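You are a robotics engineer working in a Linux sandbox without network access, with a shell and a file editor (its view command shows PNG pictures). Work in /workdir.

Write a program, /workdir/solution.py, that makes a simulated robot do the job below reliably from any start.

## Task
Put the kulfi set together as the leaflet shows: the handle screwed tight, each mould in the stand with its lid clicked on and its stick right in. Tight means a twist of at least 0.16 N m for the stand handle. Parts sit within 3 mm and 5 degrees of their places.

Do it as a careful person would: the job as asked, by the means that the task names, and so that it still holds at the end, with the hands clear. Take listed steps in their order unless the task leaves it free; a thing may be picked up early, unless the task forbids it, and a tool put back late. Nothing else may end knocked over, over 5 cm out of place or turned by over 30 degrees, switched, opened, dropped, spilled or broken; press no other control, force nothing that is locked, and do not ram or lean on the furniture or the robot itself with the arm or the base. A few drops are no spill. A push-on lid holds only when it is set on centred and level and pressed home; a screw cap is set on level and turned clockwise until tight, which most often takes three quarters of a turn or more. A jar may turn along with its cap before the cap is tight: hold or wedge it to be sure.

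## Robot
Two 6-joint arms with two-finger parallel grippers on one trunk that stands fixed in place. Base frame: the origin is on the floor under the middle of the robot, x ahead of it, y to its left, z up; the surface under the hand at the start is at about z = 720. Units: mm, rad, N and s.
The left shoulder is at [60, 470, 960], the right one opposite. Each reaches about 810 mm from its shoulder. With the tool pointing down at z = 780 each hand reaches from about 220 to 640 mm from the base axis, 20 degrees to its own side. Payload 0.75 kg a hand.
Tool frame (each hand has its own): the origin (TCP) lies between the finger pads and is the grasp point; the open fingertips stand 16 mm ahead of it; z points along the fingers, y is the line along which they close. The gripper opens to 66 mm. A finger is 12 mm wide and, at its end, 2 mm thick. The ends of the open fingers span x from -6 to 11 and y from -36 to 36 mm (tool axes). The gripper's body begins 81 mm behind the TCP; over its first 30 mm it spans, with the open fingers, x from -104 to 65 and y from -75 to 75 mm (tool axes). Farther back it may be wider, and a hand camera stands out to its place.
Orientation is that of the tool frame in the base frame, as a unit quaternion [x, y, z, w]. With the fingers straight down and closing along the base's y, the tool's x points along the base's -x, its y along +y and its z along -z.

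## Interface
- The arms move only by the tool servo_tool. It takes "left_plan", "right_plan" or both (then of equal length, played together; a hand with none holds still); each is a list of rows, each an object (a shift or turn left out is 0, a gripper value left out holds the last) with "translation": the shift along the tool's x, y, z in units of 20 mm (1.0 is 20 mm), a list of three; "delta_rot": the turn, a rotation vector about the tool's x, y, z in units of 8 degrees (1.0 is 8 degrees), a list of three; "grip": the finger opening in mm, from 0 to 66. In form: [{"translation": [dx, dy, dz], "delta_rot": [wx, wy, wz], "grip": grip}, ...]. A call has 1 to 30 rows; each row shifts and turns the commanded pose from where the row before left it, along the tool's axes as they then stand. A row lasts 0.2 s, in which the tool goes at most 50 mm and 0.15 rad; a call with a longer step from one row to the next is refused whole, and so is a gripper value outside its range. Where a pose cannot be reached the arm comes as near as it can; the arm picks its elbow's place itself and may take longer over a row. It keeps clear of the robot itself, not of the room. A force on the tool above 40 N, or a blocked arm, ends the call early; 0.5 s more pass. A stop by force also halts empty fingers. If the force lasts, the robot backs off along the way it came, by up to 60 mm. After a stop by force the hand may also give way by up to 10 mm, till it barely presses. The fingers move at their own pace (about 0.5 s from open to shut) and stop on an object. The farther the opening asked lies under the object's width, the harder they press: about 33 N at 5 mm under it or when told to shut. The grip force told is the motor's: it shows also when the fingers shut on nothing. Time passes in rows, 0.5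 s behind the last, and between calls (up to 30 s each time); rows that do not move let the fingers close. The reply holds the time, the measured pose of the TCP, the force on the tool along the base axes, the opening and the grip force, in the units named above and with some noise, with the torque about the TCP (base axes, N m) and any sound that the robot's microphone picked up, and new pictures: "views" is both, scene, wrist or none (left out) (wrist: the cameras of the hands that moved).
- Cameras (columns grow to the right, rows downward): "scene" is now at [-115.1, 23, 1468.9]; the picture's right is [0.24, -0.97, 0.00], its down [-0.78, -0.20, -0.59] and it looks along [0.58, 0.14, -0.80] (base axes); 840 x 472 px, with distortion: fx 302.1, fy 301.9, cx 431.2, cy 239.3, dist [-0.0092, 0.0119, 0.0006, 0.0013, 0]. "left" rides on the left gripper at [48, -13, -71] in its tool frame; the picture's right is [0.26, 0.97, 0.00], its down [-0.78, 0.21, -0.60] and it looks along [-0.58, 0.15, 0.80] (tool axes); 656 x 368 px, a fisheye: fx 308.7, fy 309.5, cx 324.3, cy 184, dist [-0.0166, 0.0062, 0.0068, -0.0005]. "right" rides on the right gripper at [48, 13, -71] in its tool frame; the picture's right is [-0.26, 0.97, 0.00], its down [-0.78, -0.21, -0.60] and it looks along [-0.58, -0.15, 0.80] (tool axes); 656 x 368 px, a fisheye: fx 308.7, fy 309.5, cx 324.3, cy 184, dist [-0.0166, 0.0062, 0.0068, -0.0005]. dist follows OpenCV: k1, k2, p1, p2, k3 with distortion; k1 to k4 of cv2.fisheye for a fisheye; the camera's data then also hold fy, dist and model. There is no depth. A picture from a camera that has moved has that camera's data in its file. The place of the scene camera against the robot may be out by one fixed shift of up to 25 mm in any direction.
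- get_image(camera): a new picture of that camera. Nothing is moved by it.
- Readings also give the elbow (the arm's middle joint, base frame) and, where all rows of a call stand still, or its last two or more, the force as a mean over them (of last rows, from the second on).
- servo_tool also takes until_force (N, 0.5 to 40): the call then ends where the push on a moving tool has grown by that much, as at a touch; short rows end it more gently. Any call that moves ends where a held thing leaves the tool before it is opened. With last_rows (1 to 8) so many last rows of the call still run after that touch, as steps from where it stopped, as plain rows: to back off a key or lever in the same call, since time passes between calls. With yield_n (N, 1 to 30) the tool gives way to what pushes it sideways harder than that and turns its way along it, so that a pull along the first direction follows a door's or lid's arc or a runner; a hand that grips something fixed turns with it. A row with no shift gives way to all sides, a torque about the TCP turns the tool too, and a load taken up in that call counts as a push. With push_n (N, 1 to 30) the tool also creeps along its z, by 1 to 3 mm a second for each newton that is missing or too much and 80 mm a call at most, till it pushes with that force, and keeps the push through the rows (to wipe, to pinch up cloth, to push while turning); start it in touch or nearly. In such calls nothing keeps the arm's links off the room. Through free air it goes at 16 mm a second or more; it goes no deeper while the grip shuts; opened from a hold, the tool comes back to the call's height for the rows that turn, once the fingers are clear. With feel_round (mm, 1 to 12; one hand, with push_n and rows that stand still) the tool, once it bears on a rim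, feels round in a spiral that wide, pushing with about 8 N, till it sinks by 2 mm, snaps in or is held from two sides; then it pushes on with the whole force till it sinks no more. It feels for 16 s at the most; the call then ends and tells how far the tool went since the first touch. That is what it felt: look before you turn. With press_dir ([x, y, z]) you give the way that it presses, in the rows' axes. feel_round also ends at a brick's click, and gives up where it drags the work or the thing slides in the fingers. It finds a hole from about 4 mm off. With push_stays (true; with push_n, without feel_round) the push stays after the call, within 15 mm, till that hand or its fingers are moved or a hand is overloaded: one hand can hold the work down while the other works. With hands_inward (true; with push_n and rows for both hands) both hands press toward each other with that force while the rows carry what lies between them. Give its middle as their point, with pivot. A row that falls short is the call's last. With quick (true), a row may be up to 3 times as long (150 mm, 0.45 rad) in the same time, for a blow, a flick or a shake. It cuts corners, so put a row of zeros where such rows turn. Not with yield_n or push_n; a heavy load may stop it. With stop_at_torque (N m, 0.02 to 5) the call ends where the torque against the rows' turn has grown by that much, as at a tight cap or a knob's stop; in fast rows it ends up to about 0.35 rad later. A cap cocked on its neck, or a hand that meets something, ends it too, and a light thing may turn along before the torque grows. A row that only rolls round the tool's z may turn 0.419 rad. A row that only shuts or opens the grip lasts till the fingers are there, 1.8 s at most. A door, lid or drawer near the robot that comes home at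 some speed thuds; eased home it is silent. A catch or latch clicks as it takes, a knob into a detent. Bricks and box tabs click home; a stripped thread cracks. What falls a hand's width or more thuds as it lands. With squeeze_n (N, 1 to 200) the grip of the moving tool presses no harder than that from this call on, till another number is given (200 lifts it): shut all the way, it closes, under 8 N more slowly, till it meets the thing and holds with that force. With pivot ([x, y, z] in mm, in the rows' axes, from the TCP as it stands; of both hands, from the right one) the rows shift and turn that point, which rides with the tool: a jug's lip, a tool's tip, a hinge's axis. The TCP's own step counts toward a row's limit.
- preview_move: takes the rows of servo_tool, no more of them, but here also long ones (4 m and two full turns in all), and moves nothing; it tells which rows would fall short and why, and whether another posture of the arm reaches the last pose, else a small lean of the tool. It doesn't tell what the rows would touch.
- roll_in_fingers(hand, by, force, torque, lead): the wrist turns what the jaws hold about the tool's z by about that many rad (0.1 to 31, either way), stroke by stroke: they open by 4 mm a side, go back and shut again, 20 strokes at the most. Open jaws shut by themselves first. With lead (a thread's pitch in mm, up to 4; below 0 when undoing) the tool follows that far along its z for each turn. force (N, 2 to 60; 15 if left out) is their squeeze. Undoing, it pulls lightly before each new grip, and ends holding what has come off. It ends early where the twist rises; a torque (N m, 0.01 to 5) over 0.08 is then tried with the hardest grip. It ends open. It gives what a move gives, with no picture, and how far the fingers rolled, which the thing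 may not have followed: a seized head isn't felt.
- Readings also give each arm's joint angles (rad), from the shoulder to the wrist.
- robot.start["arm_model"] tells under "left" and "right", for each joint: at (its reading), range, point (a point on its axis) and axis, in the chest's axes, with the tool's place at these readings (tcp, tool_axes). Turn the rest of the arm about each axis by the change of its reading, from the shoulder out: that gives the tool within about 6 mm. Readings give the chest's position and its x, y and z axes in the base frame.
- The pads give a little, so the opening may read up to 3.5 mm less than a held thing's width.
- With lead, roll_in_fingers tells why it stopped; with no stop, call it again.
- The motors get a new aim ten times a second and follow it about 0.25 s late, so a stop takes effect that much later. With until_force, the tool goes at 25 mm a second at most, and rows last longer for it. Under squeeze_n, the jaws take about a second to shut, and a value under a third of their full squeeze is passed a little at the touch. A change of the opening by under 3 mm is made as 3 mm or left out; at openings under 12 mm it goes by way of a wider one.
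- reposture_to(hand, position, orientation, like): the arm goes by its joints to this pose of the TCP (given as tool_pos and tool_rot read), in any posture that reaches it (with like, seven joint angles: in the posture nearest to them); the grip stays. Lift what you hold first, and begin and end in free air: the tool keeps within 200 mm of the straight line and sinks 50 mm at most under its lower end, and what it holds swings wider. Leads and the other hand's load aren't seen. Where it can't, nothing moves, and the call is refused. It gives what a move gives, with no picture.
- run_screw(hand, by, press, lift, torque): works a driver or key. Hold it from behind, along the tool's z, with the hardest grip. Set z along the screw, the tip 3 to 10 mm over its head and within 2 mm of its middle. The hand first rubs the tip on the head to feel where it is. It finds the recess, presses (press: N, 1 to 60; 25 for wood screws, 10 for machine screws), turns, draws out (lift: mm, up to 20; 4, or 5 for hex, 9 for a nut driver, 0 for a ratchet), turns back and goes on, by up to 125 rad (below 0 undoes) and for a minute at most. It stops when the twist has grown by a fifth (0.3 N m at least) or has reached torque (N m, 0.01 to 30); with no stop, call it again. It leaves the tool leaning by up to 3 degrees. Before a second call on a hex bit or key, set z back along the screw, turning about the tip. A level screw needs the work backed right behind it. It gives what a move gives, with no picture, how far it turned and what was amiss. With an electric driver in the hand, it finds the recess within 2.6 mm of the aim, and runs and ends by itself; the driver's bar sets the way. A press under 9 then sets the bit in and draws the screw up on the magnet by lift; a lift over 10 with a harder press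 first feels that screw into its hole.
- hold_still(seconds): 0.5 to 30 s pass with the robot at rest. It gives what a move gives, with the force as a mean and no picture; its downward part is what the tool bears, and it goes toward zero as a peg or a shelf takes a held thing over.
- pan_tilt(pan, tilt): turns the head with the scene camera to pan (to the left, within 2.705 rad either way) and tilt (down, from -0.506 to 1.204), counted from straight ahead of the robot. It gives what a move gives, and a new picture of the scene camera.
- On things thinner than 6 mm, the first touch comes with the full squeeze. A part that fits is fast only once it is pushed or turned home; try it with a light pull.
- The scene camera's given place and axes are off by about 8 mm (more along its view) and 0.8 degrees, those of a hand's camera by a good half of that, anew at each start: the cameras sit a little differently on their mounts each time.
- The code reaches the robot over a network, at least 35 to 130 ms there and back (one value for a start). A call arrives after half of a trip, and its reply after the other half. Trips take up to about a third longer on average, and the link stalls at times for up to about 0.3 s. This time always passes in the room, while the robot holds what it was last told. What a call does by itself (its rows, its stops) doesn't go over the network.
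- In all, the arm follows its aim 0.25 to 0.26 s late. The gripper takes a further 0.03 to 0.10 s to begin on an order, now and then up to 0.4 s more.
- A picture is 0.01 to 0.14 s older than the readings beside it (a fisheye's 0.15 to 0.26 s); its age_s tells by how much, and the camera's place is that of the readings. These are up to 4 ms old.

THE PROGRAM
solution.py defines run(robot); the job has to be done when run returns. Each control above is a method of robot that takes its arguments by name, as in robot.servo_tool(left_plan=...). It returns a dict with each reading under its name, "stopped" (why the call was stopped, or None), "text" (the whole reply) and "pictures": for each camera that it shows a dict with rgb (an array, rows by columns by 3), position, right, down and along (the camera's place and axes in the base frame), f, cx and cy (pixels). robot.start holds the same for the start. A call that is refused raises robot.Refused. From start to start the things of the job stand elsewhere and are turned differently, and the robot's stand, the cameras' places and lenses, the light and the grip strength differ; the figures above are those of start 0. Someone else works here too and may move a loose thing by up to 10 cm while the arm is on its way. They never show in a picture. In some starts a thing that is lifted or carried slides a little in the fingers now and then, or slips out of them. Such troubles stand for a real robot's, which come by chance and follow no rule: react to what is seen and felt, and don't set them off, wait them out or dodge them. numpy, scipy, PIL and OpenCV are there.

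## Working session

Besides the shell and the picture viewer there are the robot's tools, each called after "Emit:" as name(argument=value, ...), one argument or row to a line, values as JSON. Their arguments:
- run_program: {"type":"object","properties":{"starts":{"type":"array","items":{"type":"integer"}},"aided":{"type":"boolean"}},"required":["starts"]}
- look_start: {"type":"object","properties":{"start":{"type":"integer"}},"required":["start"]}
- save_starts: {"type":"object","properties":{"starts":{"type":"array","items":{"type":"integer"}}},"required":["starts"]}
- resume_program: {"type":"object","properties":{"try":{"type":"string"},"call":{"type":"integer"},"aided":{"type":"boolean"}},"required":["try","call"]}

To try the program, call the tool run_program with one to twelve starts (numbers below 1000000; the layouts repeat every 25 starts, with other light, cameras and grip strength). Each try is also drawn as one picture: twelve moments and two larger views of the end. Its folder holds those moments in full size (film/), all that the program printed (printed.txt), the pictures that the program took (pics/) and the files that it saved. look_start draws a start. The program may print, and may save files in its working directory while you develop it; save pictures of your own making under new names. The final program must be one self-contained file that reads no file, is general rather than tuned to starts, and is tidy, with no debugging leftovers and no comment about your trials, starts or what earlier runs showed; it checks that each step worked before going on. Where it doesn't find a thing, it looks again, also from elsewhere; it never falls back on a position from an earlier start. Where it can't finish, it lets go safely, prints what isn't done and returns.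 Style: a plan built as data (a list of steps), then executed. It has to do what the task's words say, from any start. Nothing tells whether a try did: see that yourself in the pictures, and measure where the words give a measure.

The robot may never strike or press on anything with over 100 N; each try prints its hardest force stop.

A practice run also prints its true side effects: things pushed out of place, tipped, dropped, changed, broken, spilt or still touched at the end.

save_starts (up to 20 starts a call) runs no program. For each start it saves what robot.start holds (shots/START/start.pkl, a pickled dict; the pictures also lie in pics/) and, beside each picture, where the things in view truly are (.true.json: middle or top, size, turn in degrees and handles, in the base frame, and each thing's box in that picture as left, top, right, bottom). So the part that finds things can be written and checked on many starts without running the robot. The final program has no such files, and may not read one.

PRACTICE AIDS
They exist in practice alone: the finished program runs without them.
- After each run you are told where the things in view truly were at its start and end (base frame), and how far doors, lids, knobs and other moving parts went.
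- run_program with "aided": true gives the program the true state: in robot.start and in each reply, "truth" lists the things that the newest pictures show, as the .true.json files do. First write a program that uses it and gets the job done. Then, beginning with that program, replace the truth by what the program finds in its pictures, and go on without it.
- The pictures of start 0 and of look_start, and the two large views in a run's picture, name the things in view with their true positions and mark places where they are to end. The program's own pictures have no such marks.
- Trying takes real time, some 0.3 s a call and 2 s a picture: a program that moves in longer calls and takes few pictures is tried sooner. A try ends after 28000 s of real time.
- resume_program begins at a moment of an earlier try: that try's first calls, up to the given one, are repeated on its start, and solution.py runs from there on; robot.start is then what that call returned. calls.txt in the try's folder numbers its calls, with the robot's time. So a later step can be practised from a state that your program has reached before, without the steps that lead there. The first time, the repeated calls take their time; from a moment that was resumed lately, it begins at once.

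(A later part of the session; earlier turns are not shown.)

```bash
cd /workdir && cat src/job.py src/carry.py src/exp16.py
```

```text
from carry import *  #dev
# ---------------------------------------------------------------- putting the set together

# Where a part goes in: the thing that takes it, the middle of the opening in that thing's axes, and how deep.
Joint = namedtuple("Joint", "base entry depth")

ON_STAND = (MOULD, LID, STICK)
HUB = len(SEATS)
PLACES = [*SEATS, 0 * UP]
LID_FOOT = SEAT_TOP + MOULD_HEIGHT - LID_OVERLAP
FOOT_HEIGHT = {HANDLE: HUB_TOP, MOULD: SEAT_TOP, LID: LID_FOOT, STICK: LID_FOOT + LID_HEIGHT - STICK_SHOULDER}
THREAD_LENGTH = 4.9
SCREW_REACH, SET_REACH = 555.0, 690.0
HALF_STROKE = 2.75
SNUG, TIGHT, WELL_TIGHT = 0.12, 0.18, 0.28


def likely_middle(misses):
    """Where an opening most likely is, from where it seems to be, after a part has missed it at these offsets."""
    spots = box(np.linspace(-4, 4, 33), np.linspace(-4, 4, 33), [0])
    odds = np.exp(-(spots ** 2).sum(1) / 3)
    for miss in misses:
        odds *= 1 - 0.8 * np.exp(-((spots - miss)[:, :2] ** 2).sum(1) / 5)
    return spots[np.argmax(odds)]


def expect_in(thing, joint):
    thing.frame.reset(joint.base.frame, pose(joint.entry - joint.depth * UP), SET_IN)


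class Job(Carrier):
    def __init__(self, robot):
        super().__init__(robot)
        self.stacks = [[] for _ in PLACES]
        self.clicked, self.misses = {}, []
        self.in_doubt, self.looked_over = True, False

    # ------------------------------------------------------------ what is done and what is open

    def has_fitted(self, kind, count):
        return kind.count - len(self.loose(kind)) >= count

    def loose(self, kind):
        return [t for t in self.inventory if t.kind is kind and not any(t in stack for stack in self.stacks)]

    def unfit(self, thing):
        """Count a part and those on it as not fitted any more, but a tight handle just as not tight."""
        for stack in self.stacks:
            if thing in stack and not (thing is self.handle and self.tight):
                del stack[stack.index(thing):]
        self.tight &= thing is not self.handle

    def lose(self, thing, reason):
        self.unfit(thing)
        return super().lose(thing, reason)

    def open_joints(self, kind):
        """The joints that a part of that kind can go into next, by the number of their place."""
        if kind is HANDLE:
            return {HUB: Joint(self.stand, STUD_TOP * UP, STUD_TOP - HUB_TOP - THREAD_LENGTH * (not self.tight))}
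        return {number: Joint(self.stand, SEATS[number] + RING_TOP * UP, RING_TOP - SEAT_TOP) if kind is MOULD else
                Joint(stack[-1], MOULD_HEIGHT * UP, LID_OVERLAP) if kind is LID else
                Joint(stack[-1], LID_HEIGHT * UP, STICK_SHOULDER)
                for number, stack in enumerate(self.stacks[:HUB]) if len(stack) == ON_STAND.index(kind)}

    def check_seat(self, thing, number):
        T = inv(self.stand.at) @ thing.at
        height = FOOT_HEIGHT[thing.kind] + THREAD_LENGTH * (thing is self.handle and not self.tight)
        off = apply(T, thing.kind.height / 2 * UP) - PLACES[number] - (height + thing.kind.height / 2) * UP
        print("FITTED", thing.kind.name, number, off, T[:2, 2], "t", self.robot.t)  #dev
        if np.linalg.norm(off) > 2.8 or T[2, 2] < np.cos(0.08):
            self.unfit(thing)
            raise Trouble("the %s does not sit in its place" % thing.kind.name)

    # ------------------------------------------------------------ choosing what goes where

    def best_put(self, arm, thing, lean):
        """The least effort to fit a part that is held with that lean, with the heading and the place's number."""
        best = (np.inf, None, None)
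        for number, joint in self.open_joints(thing.kind).items():
            if self.clicked.get(thing, number) == number:
                space = self.space(without=[t for t in self.things if t.rides_on(thing.frame)]
                                   + [joint.base] * (joint.base is not self.stand))
                home = pose(apply(joint.base.at, joint.entry) - joint.depth * UP)
                cost, heading = self.best_heading(arm, space, thing.kind, home, lean, joint.depth + 22)
                best = min(best, (cost, heading, number), key=first)
        return best

    def choose(self, kind):
        """The easiest way to pick up a part of that kind so that it can be fitted; the stand is moved if need be."""
        askew = [thing for thing in self.loose(kind) if thing.rides_on(self.stand.frame)]
        for moves_left in (2, 1, 0):
            picks, puts = self.ways_to_pick(askew or self.loose(kind)), {}
            for way in picks:
                if (way.arm, way.lean) not in puts:
                    put_cost = self.best_put(way.arm, way.thing, way.lean)[0]
                    puts[way.arm, way.lean] = way._replace(cost=way.cost + put_cost)
            best = min(puts.values(), key=first)
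            print("CHOOSE", kind.name, best.arm.hand, "lean %.0f pick %.1f all %.1f" % (np.degrees(best.lean), picks[0].cost, best.cost))  #dev
            if best.cost < (picks[0].cost + EASY if moves_left == 2 and not askew else np.inf):
                return best
            if moves_left:
                self.bring_stand(self.place_cost(picks[0].arm, kind))
        if kind is STICK:
            raise Trouble("no hand can bring a stick to its place")
        return picks[0]

    def place_cost(self, arm, kind):
        """How awkward the open places are for an arm, as a function of the stand's pose."""
        seats = np.array([SEATS[number] for number in self.open_joints(MOULD if kind is HANDLE else kind)])

        def cost(T):
            outward, to_shoulder = (seats @ T[:3, :3].T)[:, :2], (SHOULDER[arm.hand] - apply(T, seats))[:, :2]
            distance = np.linalg.norm(to_shoulder, axis=1)
            facing = (outward * to_shoulder).sum(1) / (RING_SPACING * distance)
            each = np.maximum(np.abs(distance - 440) - 70, 0) / 40 + 4 * np.maximum(-0.3 - facing, 0)
            return each.min() + np.minimum(each, 4).mean() + 5 * (kind is HANDLE and self.beyond_reach(arm, T))
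        return cost

    def beyond_reach(self, setter, T):
        """By how much the stand at T is too far for that arm to set the handle on, or for any arm to turn it."""
        return max(0.0, min(span(arm, T[:3, 3]) for arm in self.arms) - SCREW_REACH, span(setter, T[:3, 3]) - SET_REACH)

    # ------------------------------------------------------------ fitting a part

    def fit(self, kind):
        """Bring one more part of that kind into its joint."""
        if not self.holder():
            self.take(self.choose(kind))
        arm = self.holder()
        thing, watcher, lean = arm.held, self.other(arm), held_lean(arm.held)
        _, heading, number = self.best_put(arm, thing, lean)
        if number is None or thing.kind is not kind:
            if thing.kind is kind is STICK:
                self.bring_stand(self.place_cost(arm, kind))
            else:
                self.put_down(arm)
            raise Trouble("the %s could not be fitted the way it was held" % thing.kind.name)
        joint, axes, aside = self.open_joints(kind)[number], hand_axes(heading, lean), likely_middle(self.misses)
        if thing in self.clicked:
            joint.base.frame.reset(self.stand.frame, pose(SEATS[number] + SEAT_TOP * UP), FIXED)

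        def foot(height):
            return apply(joint.base.at, joint.entry) + aside + height * UP

        def held_at(height):
            return upright_pose(thing.frame.T, foot(height), axes)

        self.go_to_work(arm, [held_at(22), held_at(-joint.depth)])
        self.check_hold(arm)
        self.watch(watcher, foot(3), [backed(held_at(-joint.depth), 60), held_at(-joint.depth), held_at(8)], [thing])
        self.see(watcher, thing)
        arm.move(held_at(11), step=5.0)
        arm.creep(thing.frame.T[:3, 3], foot(5))
        self.check_hold(arm)
        self.see(watcher, thing)
        try:
            self.heard = ""
            self.lower(arm, foot, joint.depth - 3 * (kind is STICK))
            if kind is LID and thing not in self.clicked:
                self.click(arm, foot(0), axes)
                self.clicked[thing] = number
        except Trouble:
            arm.move(shifted(arm.at, (foot(20) - thing.at[:3, 3]) * UP), step=8.0)
            raise
        finally:
            for part in [self.stand] + self.stacks[number]:
                self.doubt(part, 0.4)
        expect_in(thing, joint)
        let_go(arm)
        self.confirm(thing, arm, watcher)
        self.check_seat(thing, number)
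        self.stacks[number].append(thing)

    def see(self, arm, thing):
        """Make sure of where a part is against the stand; a mould needs no more than the camera of its own hand."""
        stand_seen, seen = self.look(arm, self.stand, thing)
        if stand_seen is False or not (seen or thing.kind is MOULD):
            self.confirm(thing if stand_seen and thing.rides_on(self.stand.frame) else self.stand, arm)
            raise Trouble("the %s is not to be seen at the stand" % thing.kind.name)

    def lower(self, arm, foot, depth):
        """Let the held part down into its joint, but not where it is held up."""
        thing = arm.held
        arm.settle(thing.frame.T[:3, 3], foot(2.5), 0.8, 1.5, 4)
        landed = None
        for height in [h for h in (-1.5, -4, -8, -14, -23, -36, -52) if h > 2 - depth] + [-depth]:
            arm.creep(thing.frame.T[:3, 3], foot(height), free=False)
            off = thing.at[:3, 3] - foot(height)
            landed = off + likely_middle(self.misses) if landed is None else landed
            print("    lower", height, thing.at[:3, 3] - foot(0), arm.force)  #dev
            if off[2] > (3.2 if height > -5 else 6.0):
                self.misses.append(landed)
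                raise Trouble("the %s does not go in" % thing.kind.name)

    def click(self, arm, middle, axes):
        """Press the held lid down, harder and harder, until it snaps."""
        lid, trim = arm.held, 0 * UP
        for force in range(5, 34, 4):
            off = (middle - lid.at[:3, 3]) * (1, 1, 0)
            trim = np.clip(trim + 0.5 * off, -3, 3)
            stopped = arm.press(upright_pose(lid.frame.T, lid.at[:3, 3] + off + trim, axes), LID.pad, force)
            print("    press", force, lid.at[:3, 3] - middle, lid.at[:2, 2] * 57.3, arm.force)  #dev
            if stopped or "snap" in self.heard or lid.at[2, 3] < middle[2] - 2 * LID_OVERLAP:
                break
        arm.press(upright_pose(lid.frame.T, np.r_[middle[:2], lid.at[2, 3]], axes), LID.pad, 0)
        if "snap" not in self.heard:
            raise Trouble("the lid does not click")

    # ------------------------------------------------------------ the handle

    def set_handle_on(self):
        setter = self.holder() or self.ways_to_pick([self.handle])[0].arm
        if self.beyond_reach(setter, self.stand.at) > 10 and not self.handle.rides_on(self.stand.frame):
            if setter.held:
                self.put_down(setter)
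            self.bring_stand(self.place_cost(setter, HANDLE))
        self.fit(HANDLE)

    def screw(self):
        """Turn the handle stroke by stroke, pressing the stand down, until the twist stops a slow stroke."""
        stand, handle = self.stand, self.handle
        arm = nearest(self.free_arms, stand.at[:3, 3])
        if span(arm, stand.at[:3, 3]) > SCREW_REACH + 20:
            self.bring_stand(lambda T: max(span(arm, T[:3, 3]), SCREW_REACH - 10))

        def on_knob(roll=-HALF_STROKE):
            upright = pose(apply(handle.at, HANDLE.grip_height * UP) - HANDLE.grip_height * UP)
            return grasp_pose(HANDLE, upright, bearing(arm.hand, stand.at[:3, 3]) - roll, 0.0)

        def stroke(angle, pace, push, twist):
            arm.move(on_knob())
            arm.settle(HANDLE.pad, apply(handle.at, HANDLE.grip_height * UP), 0.9, 2.5, 3)
            self.shut_on(arm, handle)
            arm.press(on_knob(), HANDLE.pad, push)
            stopped = arm.roll(angle, pace, stop_at_torque=twist)
            self.state(arm, "rolled %s %.2f %.2f" % (bool(stopped), twist, arm.joints[5] + HALF_STROKE))  #dev
            arm.press(arm.at, HANDLE.pad, 0)
            arm.grip(HANDLE.grip_width + FINGER_ROOM)
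            arm.roll(-HALF_STROKE - arm.joints[5])
            stand.frame.loosen(SLID * (2, 2, 1, 1, 1, 5))
            handle.frame.reset(stand.frame, pose(handle.frame.T[2, 3] * UP), (0.2, 0.2, 1.0, 0.005, 0.005, 1e-4))
            self.see(self.other(arm), handle)
            print("  foot", handle.frame.T[:3, 3], self.true(handle), self.true(stand))  #dev
            return "torque" in str(stopped)

        sweep = [on_knob(roll) for roll in np.linspace(-HALF_STROKE, HALF_STROKE, 7)]
        self.go_to_work(arm, [backed(on_knob(), 45)] + sweep, HANDLE.grip_width + FINGER_ROOM)
        self.watch(self.other(arm), apply(stand.at, 80 * UP), sweep, [handle, stand])
        self.see(self.other(arm), handle)
        print("  foot", handle.frame.T[:3, 3], self.true(handle), self.true(stand))  #dev
        wanted = WELL_TIGHT
        for _ in range(10):
            if stroke(2 * HALF_STROKE, 0.3, 8, SNUG):
                self.tight = stroke(0.56, 0.02, 14, wanted) and handle.frame.T[2, 3] < HUB_TOP + 1.5
                wanted = max(TIGHT, wanted - 0.05)
            if self.tight:
                return arm.move(backed(on_knob(), 45))
        raise Trouble("the handle does not get tight")

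    # ------------------------------------------------------------ checking and recovering

    def take_stock(self):
        """Free the hands that hold nothing, and find all things whose places are not known."""
        for arm in self.arms:
            if arm.held and arm.width < EMPTY:
                print(self.lose(arm.held, "has slipped out of the fingers"))
            if arm.held:
                self.find_in_fingers(arm)
            elif arm.shut:
                let_go(arm)
        self.survey()
        for thing in self.missing:
            if not (self.stand.found and thing.kind in FOOT_HEIGHT and self.find_on_stand(thing)):
                raise Trouble("a %s cannot be found" % thing.kind.name)
        self.in_doubt = False

    def find_on_stand(self, thing):
        """Look for a part in the joints that it may have dropped into."""
        for number, joint in self.open_joints(thing.kind).items():
            expect_in(thing, joint)
            thing.found = True
            thing.found = self.inspect(thing)
            if thing.found:
                if thing.kind is not LID or thing in self.clicked:
                    self.stacks[number].append(thing)
                return True
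        return False

    def look_over(self):
        """See the handle, the lids and the sticks anew, and check that each sits in its place."""
        parts = [(t, number) for number, stack in enumerate(self.stacks) for t in stack if t.kind is not MOULD]
        for thing, _ in parts:
            self.doubt(thing)
            thing.seen = False
        for thing, _ in parts:
            if not thing.seen:
                self.confirm(thing)
        for thing, number in parts:
            self.check_seat(thing, number)
        self.looked_over = True

    def note_trouble(self):
        self.try_elsewhere()
        self.in_doubt = True

    def forget_troubles(self):
        self.spent_sights.clear()
        self.misses.clear()

    def give_up(self):
        """Set down what is held, and take the hands away."""
        for arm in self.arms:
            with suppress(Trouble, self.robot.Refused):
                if arm.held:
                    self.put_down(arm)
                elif arm.shut:
                    let_go(arm)
        with suppress(Trouble, self.robot.Refused):
            self.park_both()


# ---------------------------------------------------------------- the plan

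Step = namedtuple("Step", "goal do is_done attempts")


def make_plan(job):
    goals = {MOULD: "put mould %d in the stand", LID: "click lid %d on", STICK: "put stick %d in"}
    fittings = [Step(goal % count, partial(job.fit, kind), partial(job.has_fitted, kind, count), 10)
                for kind, goal in goals.items() for count in range(1, kind.count + 1)]
    return [Step("find all the parts", job.take_stock, lambda: not job.in_doubt, 4),
            Step("set the handle on the stand", job.set_handle_on, partial(job.has_fitted, HANDLE, 1), 10),
            Step("screw the handle tight", job.screw, lambda: job.tight, 6),
            *fittings,
            Step("look the set over", job.look_over, lambda: job.looked_over, 4),
            Step("take the hands clear", job.park_both, job.parked, 3)]


def run(robot):
    """Always do the first step of the plan that is not done, so that what has come undone is done again."""
    robot = Counted(robot)  #dev
    job = Job(robot)
    job = dev_job(job)  #dev
    plan, failures = make_plan(job), Counter()
    while undone := [step for step in plan if not step.is_done()]:
        step = undone[0]
        checkpoint(job, "s%02d" % plan.index(step))  #dev
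        if failures[step.goal] == step.attempts:
            job.give_up()
            print("Not done:", "; ".join(step.goal for step in plan if not step.is_done()))
            return
        if step.goal not in failures:
            job.forget_troubles()
        try:
            step.do()
        except (Trouble, robot.Refused, np.linalg.LinAlgError) as trouble:
            print("TROUBLE", job.robot.n, "t", job.robot.t, end=" ")  #dev
            print("%s: %s" % (step.goal, trouble))
            job.note_trouble()
        failures[step.goal] += not step.is_done()
    print("The kulfi set is put together.")
from survey import *  #dev
# ---------------------------------------------------------------- moving things about the table

Way = namedtuple("Way", "cost arm thing lean heading")

EASY = 1.2
STAND_WEIGHT = 5.0
HANGING = np.array([1.5, 1.5, 4.0, 0.025, 0.025, 0.15])


def lean_cost(lean):
    return 1.5 * (lean - 0.15) ** 2 + 2 * max(0.0, -lean)


def carry_poses(way, change, count=9):
    """Tool poses along a shift and turn of the thing that is held that way."""
    return [grasp_pose(way.thing.kind, shifted(way.thing.at, d[:3]), way.heading + d[5], way.lean)
            for d in np.linspace(0, change, count)]


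class Carrier(Survey):
    def __init__(self, robot):
        super().__init__(robot)
        self.tight = False

    def rise(self, thing):
        """How far a thing has to be lifted to come free."""
        if thing.rides_on(self.stand.frame):
            return {MOULD: 55.0, STICK: 85.0}.get(thing.kind, 25.0)
        return 52.0 if thing.kind is STICK else 25.0

    def ways_to_pick(self, things):
        """The ways to pick up any one of these things, the easiest first."""
        ways = [Way(cost + lean_cost(lean), arm, thing, lean, heading)
                for thing in things for space in [self.space(without=[thing])]
                for arm in self.free_arms for lean in LEANS
                for cost, heading in [self.best_heading(arm, space, thing.kind, thing.at, lean, self.rise(thing))]
                if np.isfinite(cost)]
        if not ways:
            raise Trouble("no hand can get at a %s" % things[0].kind.name)
        return sorted(ways, key=first)

    def take(self, way):
        self.pick(way.arm, way.thing, way.heading, way.lean)
        rise = self.rise(way.thing)
        take_along(way.arm, way.thing)
        way.arm.move(shifted(way.arm.at, rise * UP))
        self.find_in_fingers(way.arm)

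    def put_down(self, arm, path=()):
        """Stand the held thing on a free spot of the table, away from a path of the stand."""
        thing, kind, lean = arm.held, arm.held.kind, held_lean(arm.held)
        space = self.space(without=[thing])
        taken = np.vstack([space.balls[:-1, :2]] + [apply(T, STAND.cloud[::8])[:, :2] for T in path])
        spots = [np.r_[SHOULDER[arm.hand][:2], self.world.table.at[2, 3]] + r * spoke
                 for r in range(330, 680, 30) for spoke in spokes(72)]
        near = [(max(0.0, 80 - room) / 20 + np.linalg.norm(spot - thing.at[:3, 3]) / 200, spot)
                for spot in spots if self.on_table(spot, 60.0)
                for room in [np.linalg.norm(taken - spot[:2], axis=1).min()] if room > kind.radius + 20]
        least, heading, foot = np.inf, None, None
        for base, spot in sorted(near, key=first):
            if base < least:
                cost, turn = self.best_heading(arm, space, kind, pose(spot), lean, 25.0)
                least, heading, foot = min((least, heading, foot), (base + cost / 2, turn, spot), key=first)
        if foot is None:
            raise Trouble("there is no room on the table for the %s" % kind.name)

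        def held_at(height):
            return upright_pose(thing.frame.T, foot + height * UP, hand_axes(heading, lean))

        self.go_to_work(arm, [held_at(20), held_at(0)])
        self.find_in_fingers(arm)
        arm.move(held_at(7), step=5.0)
        arm.creep(thing.frame.T[:3, 3], foot - 0.5 * UP, free=False)
        thing.frame.reset(self.world.table, pose(thing.at[:3, 3] * (1, 1, 0)), 3 * SLID)
        let_go(arm)
        self.confirm(thing, arm)

    def stand_moves(self, cost):
        """Shifts and turns of the stand, the best first, each with how high to carry it and what is in the way."""
        here, choices = self.stand.at, []
        others = [t for t in self.things if not t.rides_on(self.stand.frame) and t.frame.parent is self.world.table]
        clouds = [apply(t.at, t.kind.cloud)[::3] for t in others]
        points, owner = np.vstack(clouds), np.repeat(np.arange(len(others)), [len(c) for c in clouds])
        shifts = [0 * UP] + [r * spoke for r in (25, 50, 80, 110, 145, 180, 220, 260, 310) for spoke in spokes(24)]
        changes = [np.r_[shift, 0, 0, turn] for shift in shifts if self.on_table(here[:3, 3] + shift, 95.0)
                   for turn in np.radians(np.arange(-180, 181, 15))]
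        rated = [(cost(nudge(here, d)) + np.linalg.norm(d[:3]) / 250 + 0.15 * abs(d[5]), d) for d in changes]
        for base, change in sorted(rated, key=first):
            if sum(choice[0] < base for choice in choices) > 40:
                break
            poses = between(here, nudge(here, change), 30.0, 0.3)
            gaps = np.array([np.abs(apply(inv(T), points)[:, :2]).max(1) - PLATE for T in poses])
            swept = {others[k] for k in owner[gaps.min(0) < 7]}
            blocking = {others[k] for k in owner[gaps[-1] < 14]} | {t for t in swept if t.kind is not LID}
            if all(t.kind in (MOULD, LID, HANDLE) for t in blocking):
                lift = 40.0 if swept - blocking else 15.0
                choices.append((base + 2.5 * len(blocking) + lift / 30, change, lift, blocking))
        return [choice[1:] for choice in sorted(choices, key=first)]

    def bring_stand(self, cost):
        """Carry the stand to where the cost is least, after clearing its path."""
        for change, lift, blocking in self.stand_moves(cost):
            if np.linalg.norm(change[:3]) < 30 and abs(change[5]) < 0.3:
                return
            if self.way_to_carry(change, lift, blocking):
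                print("STAND", self.stand.at[:2, 3], change[[0, 1, 5]], lift, [t.kind.name for t in blocking])  #dev
                for thing in blocking:
                    self.take(self.ways_to_pick([thing])[0])
                    self.put_down(self.holder(), [nudge(self.stand.at, d) for d in np.linspace(0, change, 9)])
                return self.carry_stand(change, lift)

    def way_to_carry(self, change, lift, without=()):
        """The easiest way to hold the stand, by its handle or else its stud, all through a move; or None."""
        grip = self.handle if self.handle.rides_on(self.stand.frame) else self.stand
        width, ways = grip.kind.grip_width + FINGER_ROOM, []
        space = self.space(without=[grip, *without])
        rest = self.space(without=[t for t in self.things if t.rides_on(self.stand.frame)] + [*without])
        for arm in self.free_arms:
            for lean in LEANS[1:9]:
                for heading in bearing(arm.hand, grip.at[:3, 3]) + TURNS:
                    way = Way(lean_cost(lean), arm, grip, lean, heading)
                    ends = carry_poses(way, change, 2)
                    if max(wrist_reach(arm.hand, T) for T in ends) < EASY_REACH:
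                        ways.append(way._replace(cost=way.cost + sum(effort(arm.hand, T, 20) for T in ends)))
        for way in sorted(ways, key=first)[:25]:
            poses = carry_poses(way, change)
            moving = [shifted(T, lift * UP) for T in poses] + [poses[-1], backed(poses[-1], 60)]
            if (space.least(way.arm, [poses[0], backed(poses[0], 30), backed(poses[0], 70)], width) > 4
                    and rest.least(way.arm, moving, width) > 8
                    and np.abs(np.diff([solve(way.arm.hand, T) for T in poses], axis=0)).max() < 1):
                return way
        return None

    def carry_stand(self, change, lift):
        """Move the stand in short legs and see after each that it has followed: a quarter turn would not show."""
        way = self.way_to_carry(change, lift)
        if not way:
            raise Trouble("no hand can get at the stand")
        arm = way.arm
        self.pick(arm, way.thing, way.heading, way.lean, carry_poses(way, change))
        start, hold, trim, lag = self.stand.at, inv(self.stand.at) @ arm.at, arm.trim, 0.0
        try:
            arm.trim = trim + arm.give(STAND_WEIGHT * UP)
            arm.settle(0 * UP, arm.at[:3, 3] + lift * UP, 4.0, 2.5, 3)
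            lag = first_lag = self.stand_lag(arm, hold)
            for d in np.linspace(0, change, 2 + int(abs(change[5]) / 0.55))[1:]:
                arm.move(shifted(nudge(start, d), lift * UP) @ hold, step=12.0)
                lag = self.stand_lag(arm, hold)
                if abs(lag - first_lag) > 0.15:
                    self.tight = False
                    raise Trouble("the stand does not turn with the hand")
        finally:
            arm.trim = trim
            self.set_stand_down(arm, pose(R=rot_z(lag)) @ hold)

    def stand_lag(self, arm, hold):
        """By what angle the lifted stand is seen to trail the hand that took it at the pose hold."""
        expected = inv(self.world.table.at) @ arm.at @ inv(hold)
        self.stand.frame.reset(self.world.table, expected, HANGING, hold[2, 3])
        if self.look(arm, self.stand)[0] is False:
            raise Trouble("the stand is not to be seen under the hand")
        self.state(arm, "hanging z %.1f of %.1f tilt %s lag %.3f" % (self.stand.frame.T[2, 3], expected[2, 3], self.stand.at[:2, 2], azimuth((inv(self.stand.frame.T) @ expected)[:3, 0])))  #dev
        return azimuth((inv(self.stand.frame.T) @ expected)[:3, 0])

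    def set_stand_down(self, arm, hold):
        """Leave the stand under the hand, which has had the pose hold in the stand's axes."""
        T = inv(self.world.table.at) @ arm.at @ inv(hold)
        self.stand.frame.reset(self.world.table, pose(T[:3, 3] * (1, 1, 0), rot_z(azimuth(T[:3, 0]))), 3 * SLID)
        if arm.width > EMPTY:
            arm.move(self.stand.at @ hold, step=3.0, free=False)
            arm.creep(0 * UP, (self.stand.at @ hold)[:3, 3] - UP, free=False)
        self.state(arm, "down")  #dev
        let_go(arm)
        self.confirm(self.stand, arm)
_lag=Carrier.stand_lag; _N=Counter()
def stand_lag(J,arm,hold):
    stage=sum(not J.loose(k) for k in (HANDLE,MOULD,LID)); _N[stage]+=1; lag=_lag(J,arm,hold)
    if stage in (1,3) and _N[stage]==3:
        J.tight=False; raise Trouble('PRETEND LOOSE')
    return lag
Carrier.stand_lag=stand_lag
```

```bash
cd /workdir && cat src/moves.py src/survey.py
```

```text
from eyes import *  #dev
# ---------------------------------------------------------------- choosing poses, picking up and setting down

LEANS = np.radians([-12, 0, 12, 24, 35, 45, 53, 60, 66, 72, 81, 90])
TURNS = np.radians([0, -15, 15, -30, 30, -45, 45, -60, 60, -80, 80, -100, 100, -125, 125, -150, 150])
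FINGER_ROOM, EMPTY = 20.0, 3.5
PARKED = {hand: pose((320, y, 1020), DOWN) for hand, y in zip(HANDS, (550, -550))}


def bearing(hand, point):
    return azimuth(point - SHOULDER[hand])


def span(arm, point):
    return np.linalg.norm((point - SHOULDER[arm.hand])[:2])


def nearest(arms, point):
    return min(arms, key=lambda arm: span(arm, point))


def grasp_pose(kind, T, heading, lean):
    """The tool pose that holds a thing of that kind at T; heading and lean count as if it were tipped upright."""
    R = align(UP, T[:3, 2]) @ hand_axes(heading, lean)
    pad = np.maximum(kind.pad, (20.5 - kind.grip_width / 2) * UP) if lies(T) else kind.pad
    return pose(apply(T, kind.grip_height * UP) - R @ pad, R)


def backed(T, distance):
    """A tool pose drawn back and up; a flat one also gets steeper, which keeps the wrist bent."""
    steeper = np.cross(UP, T[:3, 2]) * max(0.0, T[2, 2] + 0.7) / 60
    return nudge(T, distance * np.r_[unit(0.5 * UP - T[:3, 2]), steeper])


def upright_pose(held, foot, axes):
    """The tool pose, turned least from axes, at which a thing held at that pose stands upright on foot."""
    R = align(axes @ held[:3, 2], UP) @ axes
    return pose(foot - R @ held[:3, 3], R)


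def held_lean(thing):
    """The lean at which the tool holds a thing upright."""
    return np.arctan2(-thing.frame.T[0, 2], -thing.frame.T[2, 2])


def effort(hand, T, gap):
    """How much speaks against working at a tool pose with that clearance."""
    if gap < 4:
        return np.inf
    q = solve(hand, T)
    return (max(0.0, 16 - gap) ** 2 / 40 + max(0.0, wrist_reach(hand, T) - 540) / 40 + max(0.0, 0.5 - q[4]) * 4
            + 2 * (q[3] * np.sin(q[4])) ** 2 + 0.2 * q[3] ** 2 + 0.1 * q[5] ** 2)


def view_pose(arm, point, heading, lean, distance):
    R, mount = hand_axes(heading, lean), arm.camera.T
    return pose(point - R @ (mount[:3, 3] + distance * unit(mount[:3, 2] - 0.12 * mount[:3, 1])), R)


def take_along(arm, thing):
    """Let a thing ride in the shut fingers, which have centred it between them."""
    held = inv(arm.at) @ thing.at
    axis = unit(held[:3, 2] * (1, 0, 1))
    middle = apply(held, thing.kind.grip_height * UP) * (1, 0, 1)
    centred = pose(middle - thing.kind.grip_height * axis, align(held[:3, 2], axis) @ held[:3, :3])
    thing.frame.reset(arm.tool, centred, IN_FINGERS, thing.kind.grip_height)
    arm.held = thing


def let_go(arm):
    arm.held = None
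    arm.grip(arm.width + FINGER_ROOM + 1)
    arm.move(backed(arm.at, 60))


class Hands(Bench):
    def __init__(self, robot):
        super().__init__(robot)
        self.sight, self.spent_sights = -UP, []

    def try_elsewhere(self):
        """Shun the side from which a hand has last come or looked."""
        self.spent_sights.append(self.sight)

    def reluctance(self, arm, T):
        return 3.0 * sum((T @ arm.camera.T)[:3, 2] @ sight > 0.94 for sight in self.spent_sights)

    def travel(self, arm, target, width=None):
        """Go to a tool pose by a free way, and set empty fingers to that width there."""
        goal, self.sight = inverse(arm.hand, target), (target @ arm.camera.T)[:3, 2]
        if goal is None:
            raise NoWay("a place is out of the %s arm's reach" % arm.hand)
        if np.abs(target - arm.at).max() > 0.01:
            load = arm.held and (arm.held.kind, arm.held.frame.T)
            corners = route(self.space(arm), arm, arm.joints, goal, arm.width, load)
            pace = 35.0 if load else 55.0
            arm.track([q for a, b in zip(corners, corners[1:]) for q in [*joint_steps(a, b, pace), b]])
        if width is not None and not arm.held and abs(width - arm.width) > 3:
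            arm.grip(width)

    def park(self, arm):
        self.travel(arm, PARKED[arm.hand])

    def parked(self):
        return all(np.linalg.norm((arm.at - PARKED[arm.hand])[:3, 3]) < 45 for arm in self.arms)

    def park_both(self):
        with suppress(NoWay):
            self.park(self.arms[1])
        for arm in self.arms:
            self.park(arm)

    def go_to_work(self, arm, poses, width=None):
        """Travel to the first of some tool poses; the other arm is parked if it is in the way of any."""
        other = self.other(arm)
        space = Space([], [arm_cloud(other.hand, other.joints, other.width)])
        if min(space.clearance(arm, solve(arm.hand, T), OPEN) for T in poses) > 0:
            with suppress(NoWay):
                return self.travel(arm, poses[0], width)
        try:
            self.park(other)
            self.travel(arm, poses[0], width)
        except NoWay:
            self.park_both()
            self.travel(arm, poses[0], width)

    def watch(self, arm, point, busy=(), besides=()):
        """Bring an arm's camera to where it sees a point well, clear of the other arm's busy poses."""
        worker = self.other(arm)
        space = self.space(arm, balls=[arm_cloud(worker.hand, solve(worker.hand, T), OPEN) for T in busy])
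        marks = np.vstack([point + 20 * spokes(8), point + np.outer((0, 5, 10, 20), UP)])
        solids = [(PLATFORM, pose(25 * UP))] + [(t.kind.shape, t.at) for t in self.things if t not in besides]
        solids += [(shape, busy[-1] if busy else worker.at) for shape in (BODY, finger_solids(30))]
        choices = []
        for T in [arm.at] + [view_pose(arm, point, bearing(arm.hand, point) + turn, lean, distance)
                             for turn in TURNS[[0, 3, 4, 7, 8, 9, 10]] for lean in (-0.15, 0.1, 0.35, 0.6)
                             for distance in (180, 230, 290, 360, 440)]:
            eye, along = (T @ arm.camera.T)[:3, [3, 2]].T
            sight, distance = unit(point - eye), np.linalg.norm(point - eye)
            cost = effort(arm.hand, T, space.least(arm, [T], OPEN) - 12)
            if np.isfinite(cost) and sight @ along > 0.95 and distance < 450:
                blockers = [(shape, shifted(at, -eye), 0.0) for shape, at in solids + [(finger_solids(OPEN), T)]]
                hidden = hidden_by(blockers, marks - eye).mean()
                head_on = 1 - (sight @ busy[-1][:3, 1]) ** 2 if busy else 0.0
                choices.append((0.3 * cost + 6 * hidden + distance / 120 + 1.2 * head_on ** 2 + self.reluctance(arm, T)
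                                + 0.4 * (np.abs(T - arm.at).max() > 0.01), T))
        for _, T in sorted(choices, key=first)[:12]:
            with suppress(NoWay):
                return self.travel(arm, T, OPEN)
        raise NoWay("the %s camera finds no place to look from" % arm.hand)

    def inspect(self, thing, arm=None, places=2):
        """Go and look at a thing, from that many places if need be; tells whether it is there."""
        point = apply(thing.at, 0.6 * thing.kind.height * UP)
        arm = arm or nearest(self.free_arms, point)
        try:
            self.watch(arm, point, besides=[thing])
        except NoWay:
            self.park_both()
            self.watch(arm, point, besides=[thing])
        seen = bool(self.look(arm, thing)[0])
        if not seen and places > 1:
            self.try_elsewhere()
            seen = self.inspect(thing, arm, places - 1)
            self.spent_sights.pop()
        return seen

    def confirm(self, thing, *arms):
        """See a thing from where these hand cameras are, or else from elsewhere."""
        if not any([self.look(arm, thing)[0] for arm in arms]) and not self.inspect(thing):
            raise self.lose(thing, "is not where it was left")
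        print("  ", self.true(thing))  #dev

    def lose(self, thing, reason):
        """Forget where a thing is; returns the trouble to raise."""
        thing.found = thing.seen = self.stand.seen = False
        thing.frame.reset(self.world.table, pose(R=thing.at[:3, :3] if thing is self.stand else np.eye(3)), FIXED)
        for arm in self.arms:
            arm.held = None if arm.held is thing else arm.held
        return Trouble("the %s %s" % (thing.kind.name, reason))

    def best_heading(self, arm, space, kind, T, lean, rise):
        """The least effort, and its heading, to hold a thing at T and to come and go there."""
        best = (np.inf, 0.0)
        for heading in (azimuth(T[:3, 2]) if lies(T) else bearing(arm.hand, T[:3, 3])) + TURNS:
            grasp = grasp_pose(kind, T, heading, lean)
            if wrist_reach(arm.hand, grasp) < EASY_REACH and effort(arm.hand, grasp, np.inf) < best[0]:
                poses = [grasp, backed(grasp, 30), backed(grasp, 70), shifted(grasp, rise * UP)]
                gap = space.least(arm, poses, kind.grip_width + FINGER_ROOM)
                best = min(best, (effort(arm.hand, grasp, gap) + self.reluctance(arm, grasp) / 2, heading))
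        return best

    def pick(self, arm, thing, heading, lean, later=()):
        """Go to a thing, looking at it on the way, and shut the fingers on it."""
        kind = thing.kind

        def grasp():
            return grasp_pose(kind, thing.at, heading, lean)

        self.go_to_work(arm, [backed(grasp(), 70), grasp(), *later], min(OPEN, kind.grip_width + FINGER_ROOM))
        for distance in (28, 0):
            if not self.look(arm, thing)[0]:
                raise self.lose(thing, "is not where it was")
            arm.move(backed(grasp(), distance + 3 * (kind.pad is PAD_END or lies(thing.at))))
        self.look(arm, thing)
        arm.settle(kind.pad, apply(grasp(), kind.pad), 1.0, 1.2, 3)
        self.shut_on(arm, thing)

    def shut_on(self, arm, thing):
        arm.grip(0)
        if abs(arm.width - thing.kind.grip_width + 1.5) > 3.5:
            raise self.lose(thing, "did not come between the fingers")

    def find_in_fingers(self, arm):
        """See how the held thing sits in the fingers; tells whether that is still much as it was."""
        thing, before = arm.held, arm.held.frame.T
        if arm.width < EMPTY:
            raise self.lose(thing, "is no longer in the fingers")
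        pivot = pose(apply(before, thing.kind.grip_height * UP))
        self.doubt(thing, 0.5)
        for swing in (0.0, 0.5, -0.5, 1.0, -1.0, 1.5, -1.5):
            thing.frame.T = pivot @ pose(R=rot_y(swing)) @ inv(pivot) @ before
            if self.look(arm, thing)[0]:
                return thing.frame.T[:3, 2] @ before[:3, 2] > 0.96
        thing.frame.T = before
        return False

    def check_hold(self, arm):
        if not self.find_in_fingers(arm):
            raise Trouble("the %s has swung in the fingers" % arm.held.kind.name)
from moves import *  #dev
# ---------------------------------------------------------------- finding the things

HEAD_TILT = 0.9
HEAD_DOUBT = np.repeat([14.0, 0.012], 3)
HIDDEN_STRIP = np.array([70.0, 0.0, 0.0])
SEARCH_PLACES = [(210, 280), (330, 250), (560, 250), (210, 50), (480, 0), (330, 480), (560, 480), (680, 100)]


class Survey(Hands):
    def __init__(self, robot):
        super().__init__(robot)
        self.head = self.table_view = self.table_top = None
        self.places = table_grid((300, 600), (-400, 400), 4)
        self.stand_views = dict.fromkeys(HANDS, 0)

    def beyond_table(self, points):
        """By how many pixels points lie outside the table top as the head camera sees it."""
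        return (self.table_view.pixels(points) @ self.table_top[:, :2].T + self.table_top[:, 2]).max(1)

    def on_table(self, point, radius):
        return self.beyond_table(point + radius * spokes(12)).max() < 0

    def view_from_head(self):
        self.park_both()
        if self.head is None:
            self.read(self.robot.pan_tilt(pan=0.0, tilt=HEAD_TILT))
        picture = Picture(self.robot.get_image(camera="scene")["pictures"]["scene"])
        self.head = self.head or Frame(self.world, None, picture.given, HEAD_DOUBT)
        self.table_view = Overview(picture, self.head, self.places)
        self.table_top = self.table_view.table_top()
        grid = table_grid((150, 1000), (-800, 800), 4)
        self.places = grid[np.minimum(self.beyond_table(grid), self.beyond_table(grid + HIDDEN_STRIP)) < 15]
        return self.table_view

    def overviews(self):
        """Views of the table: from the head, then from the hands at one place after the other."""
        yield self.view_from_head()
        for x, y in SEARCH_PLACES:
            for arm in self.free_arms:
                with suppress(NoWay):
                    self.watch(arm, np.array([x, y * np.sign(SHOULDER[arm.hand][1]), TABLE_Z]))
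                    picture = Picture(self.robot.get_image(camera=arm.hand)["pictures"][arm.hand])
                    yield Overview(picture, arm.camera, self.places)

    def note(self, view, thing, T):
        """Take in that a view shows a thing at T."""
        T = shifted(T, -TABLE_Z * UP)
        if thing is self.stand:
            alike = [T @ pose(R=rot_z(k * np.pi / 2)) for k in range(4)]
            T = max(alike, key=lambda turned_on: turned_on[:3, 0] @ thing.frame.T[:3, 0])
        tilt = 0.03 if thing.kind is STICK else 1e-3
        turn = 0.07 if lies(T) else 0.04 if thing is self.stand else 1e-4
        thing.frame.reset(self.world.table, T, (300, 300, 0.05, tilt, tilt, turn), thing.kind.grip_height)
        X, J, cov = self.world.expect(view.camera, thing.frame)
        offset = thing.kind.grip_height * X[:3, 2]
        ray = unit(X[:3, 3] + offset)
        across = (np.eye(3) - np.outer(ray, ray)) @ carried(offset)[:3] / 3.0
        self.world.learn(J, cov, np.zeros(6), across.T @ across)
        thing.found, thing.seen = True, not thing.kind.support

    def explained(self, view, kind, T):
        """Whether what looks like a thing of that kind at T is a part of one that is already known."""
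        eye, point = view.camera.at[:3, 3], apply(T, [kind.grip_height * UP])
        parts = [t for t in self.things if t.kind.support and t is not self.stand]
        solids = [(t.kind.shape, shifted(t.at, -eye), 4.0) for t in parts]
        on_stand = self.stand.found and np.abs(apply(inv(self.stand.at), T[:3, 3])[:2]).max() < PLATE
        return bool(kind.support and (on_stand or hidden_by(solids, 1.3 * (point - eye))[0]))

    def calibrate(self):
        """Learn the errors of each arm and its camera by looking at the stand from several sides."""
        for arm in sorted(self.arms, key=lambda arm: span(arm, self.stand.at[:3, 3])):
            while self.stand_views[arm.hand] < 3:
                self.stand_views[arm.hand] += 1
                self.inspect(self.stand, arm)
                self.try_elsewhere()
                if min(self.stand_views.values()) == 3:
                    self.spent_sights.clear()

    def adopt(self, view, thing, hits):
        """Take a thing to be at the best of the poses that nothing else explains and, seen from near, fit its edges."""
        for hit in list(hits):
            if not thing.found and not self.explained(view, thing.kind, hits[hit]):
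                self.note(view, thing, hits.pop(hit))
                print("  spot", thing.kind.name, hit, self.true(thing))  #dev
                if view.camera is not self.head and not thing.seen:
                    thing.found = bool(self.recognise(view.picture, view.camera, thing, 0.04))

    def survey(self):
        """Look for all that is not seen yet, in one view after the other, and make sure of each with a hand camera."""
        views = self.overviews()
        while (kinds := {thing.kind for thing in self.inventory if not thing.seen}) and (view := next(views, None)):
            hits = {kind: dict(enumerate(view.spot_all(kind.looks, self.places, kind.count + 4))) for kind in kinds}
            while True:
                for thing in sorted(self.missing, key=lambda thing: thing is self.handle):
                    self.adopt(view, thing, hits[thing.kind])
                unsure = next((thing for thing in self.things if not thing.seen), None)
                if not unsure:
                    break
                with suppress(NoWay):
                    self.inspect(unsure)
                unsure.found = unsure.seen
                if self.stand.seen:
                    self.calibrate()
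```

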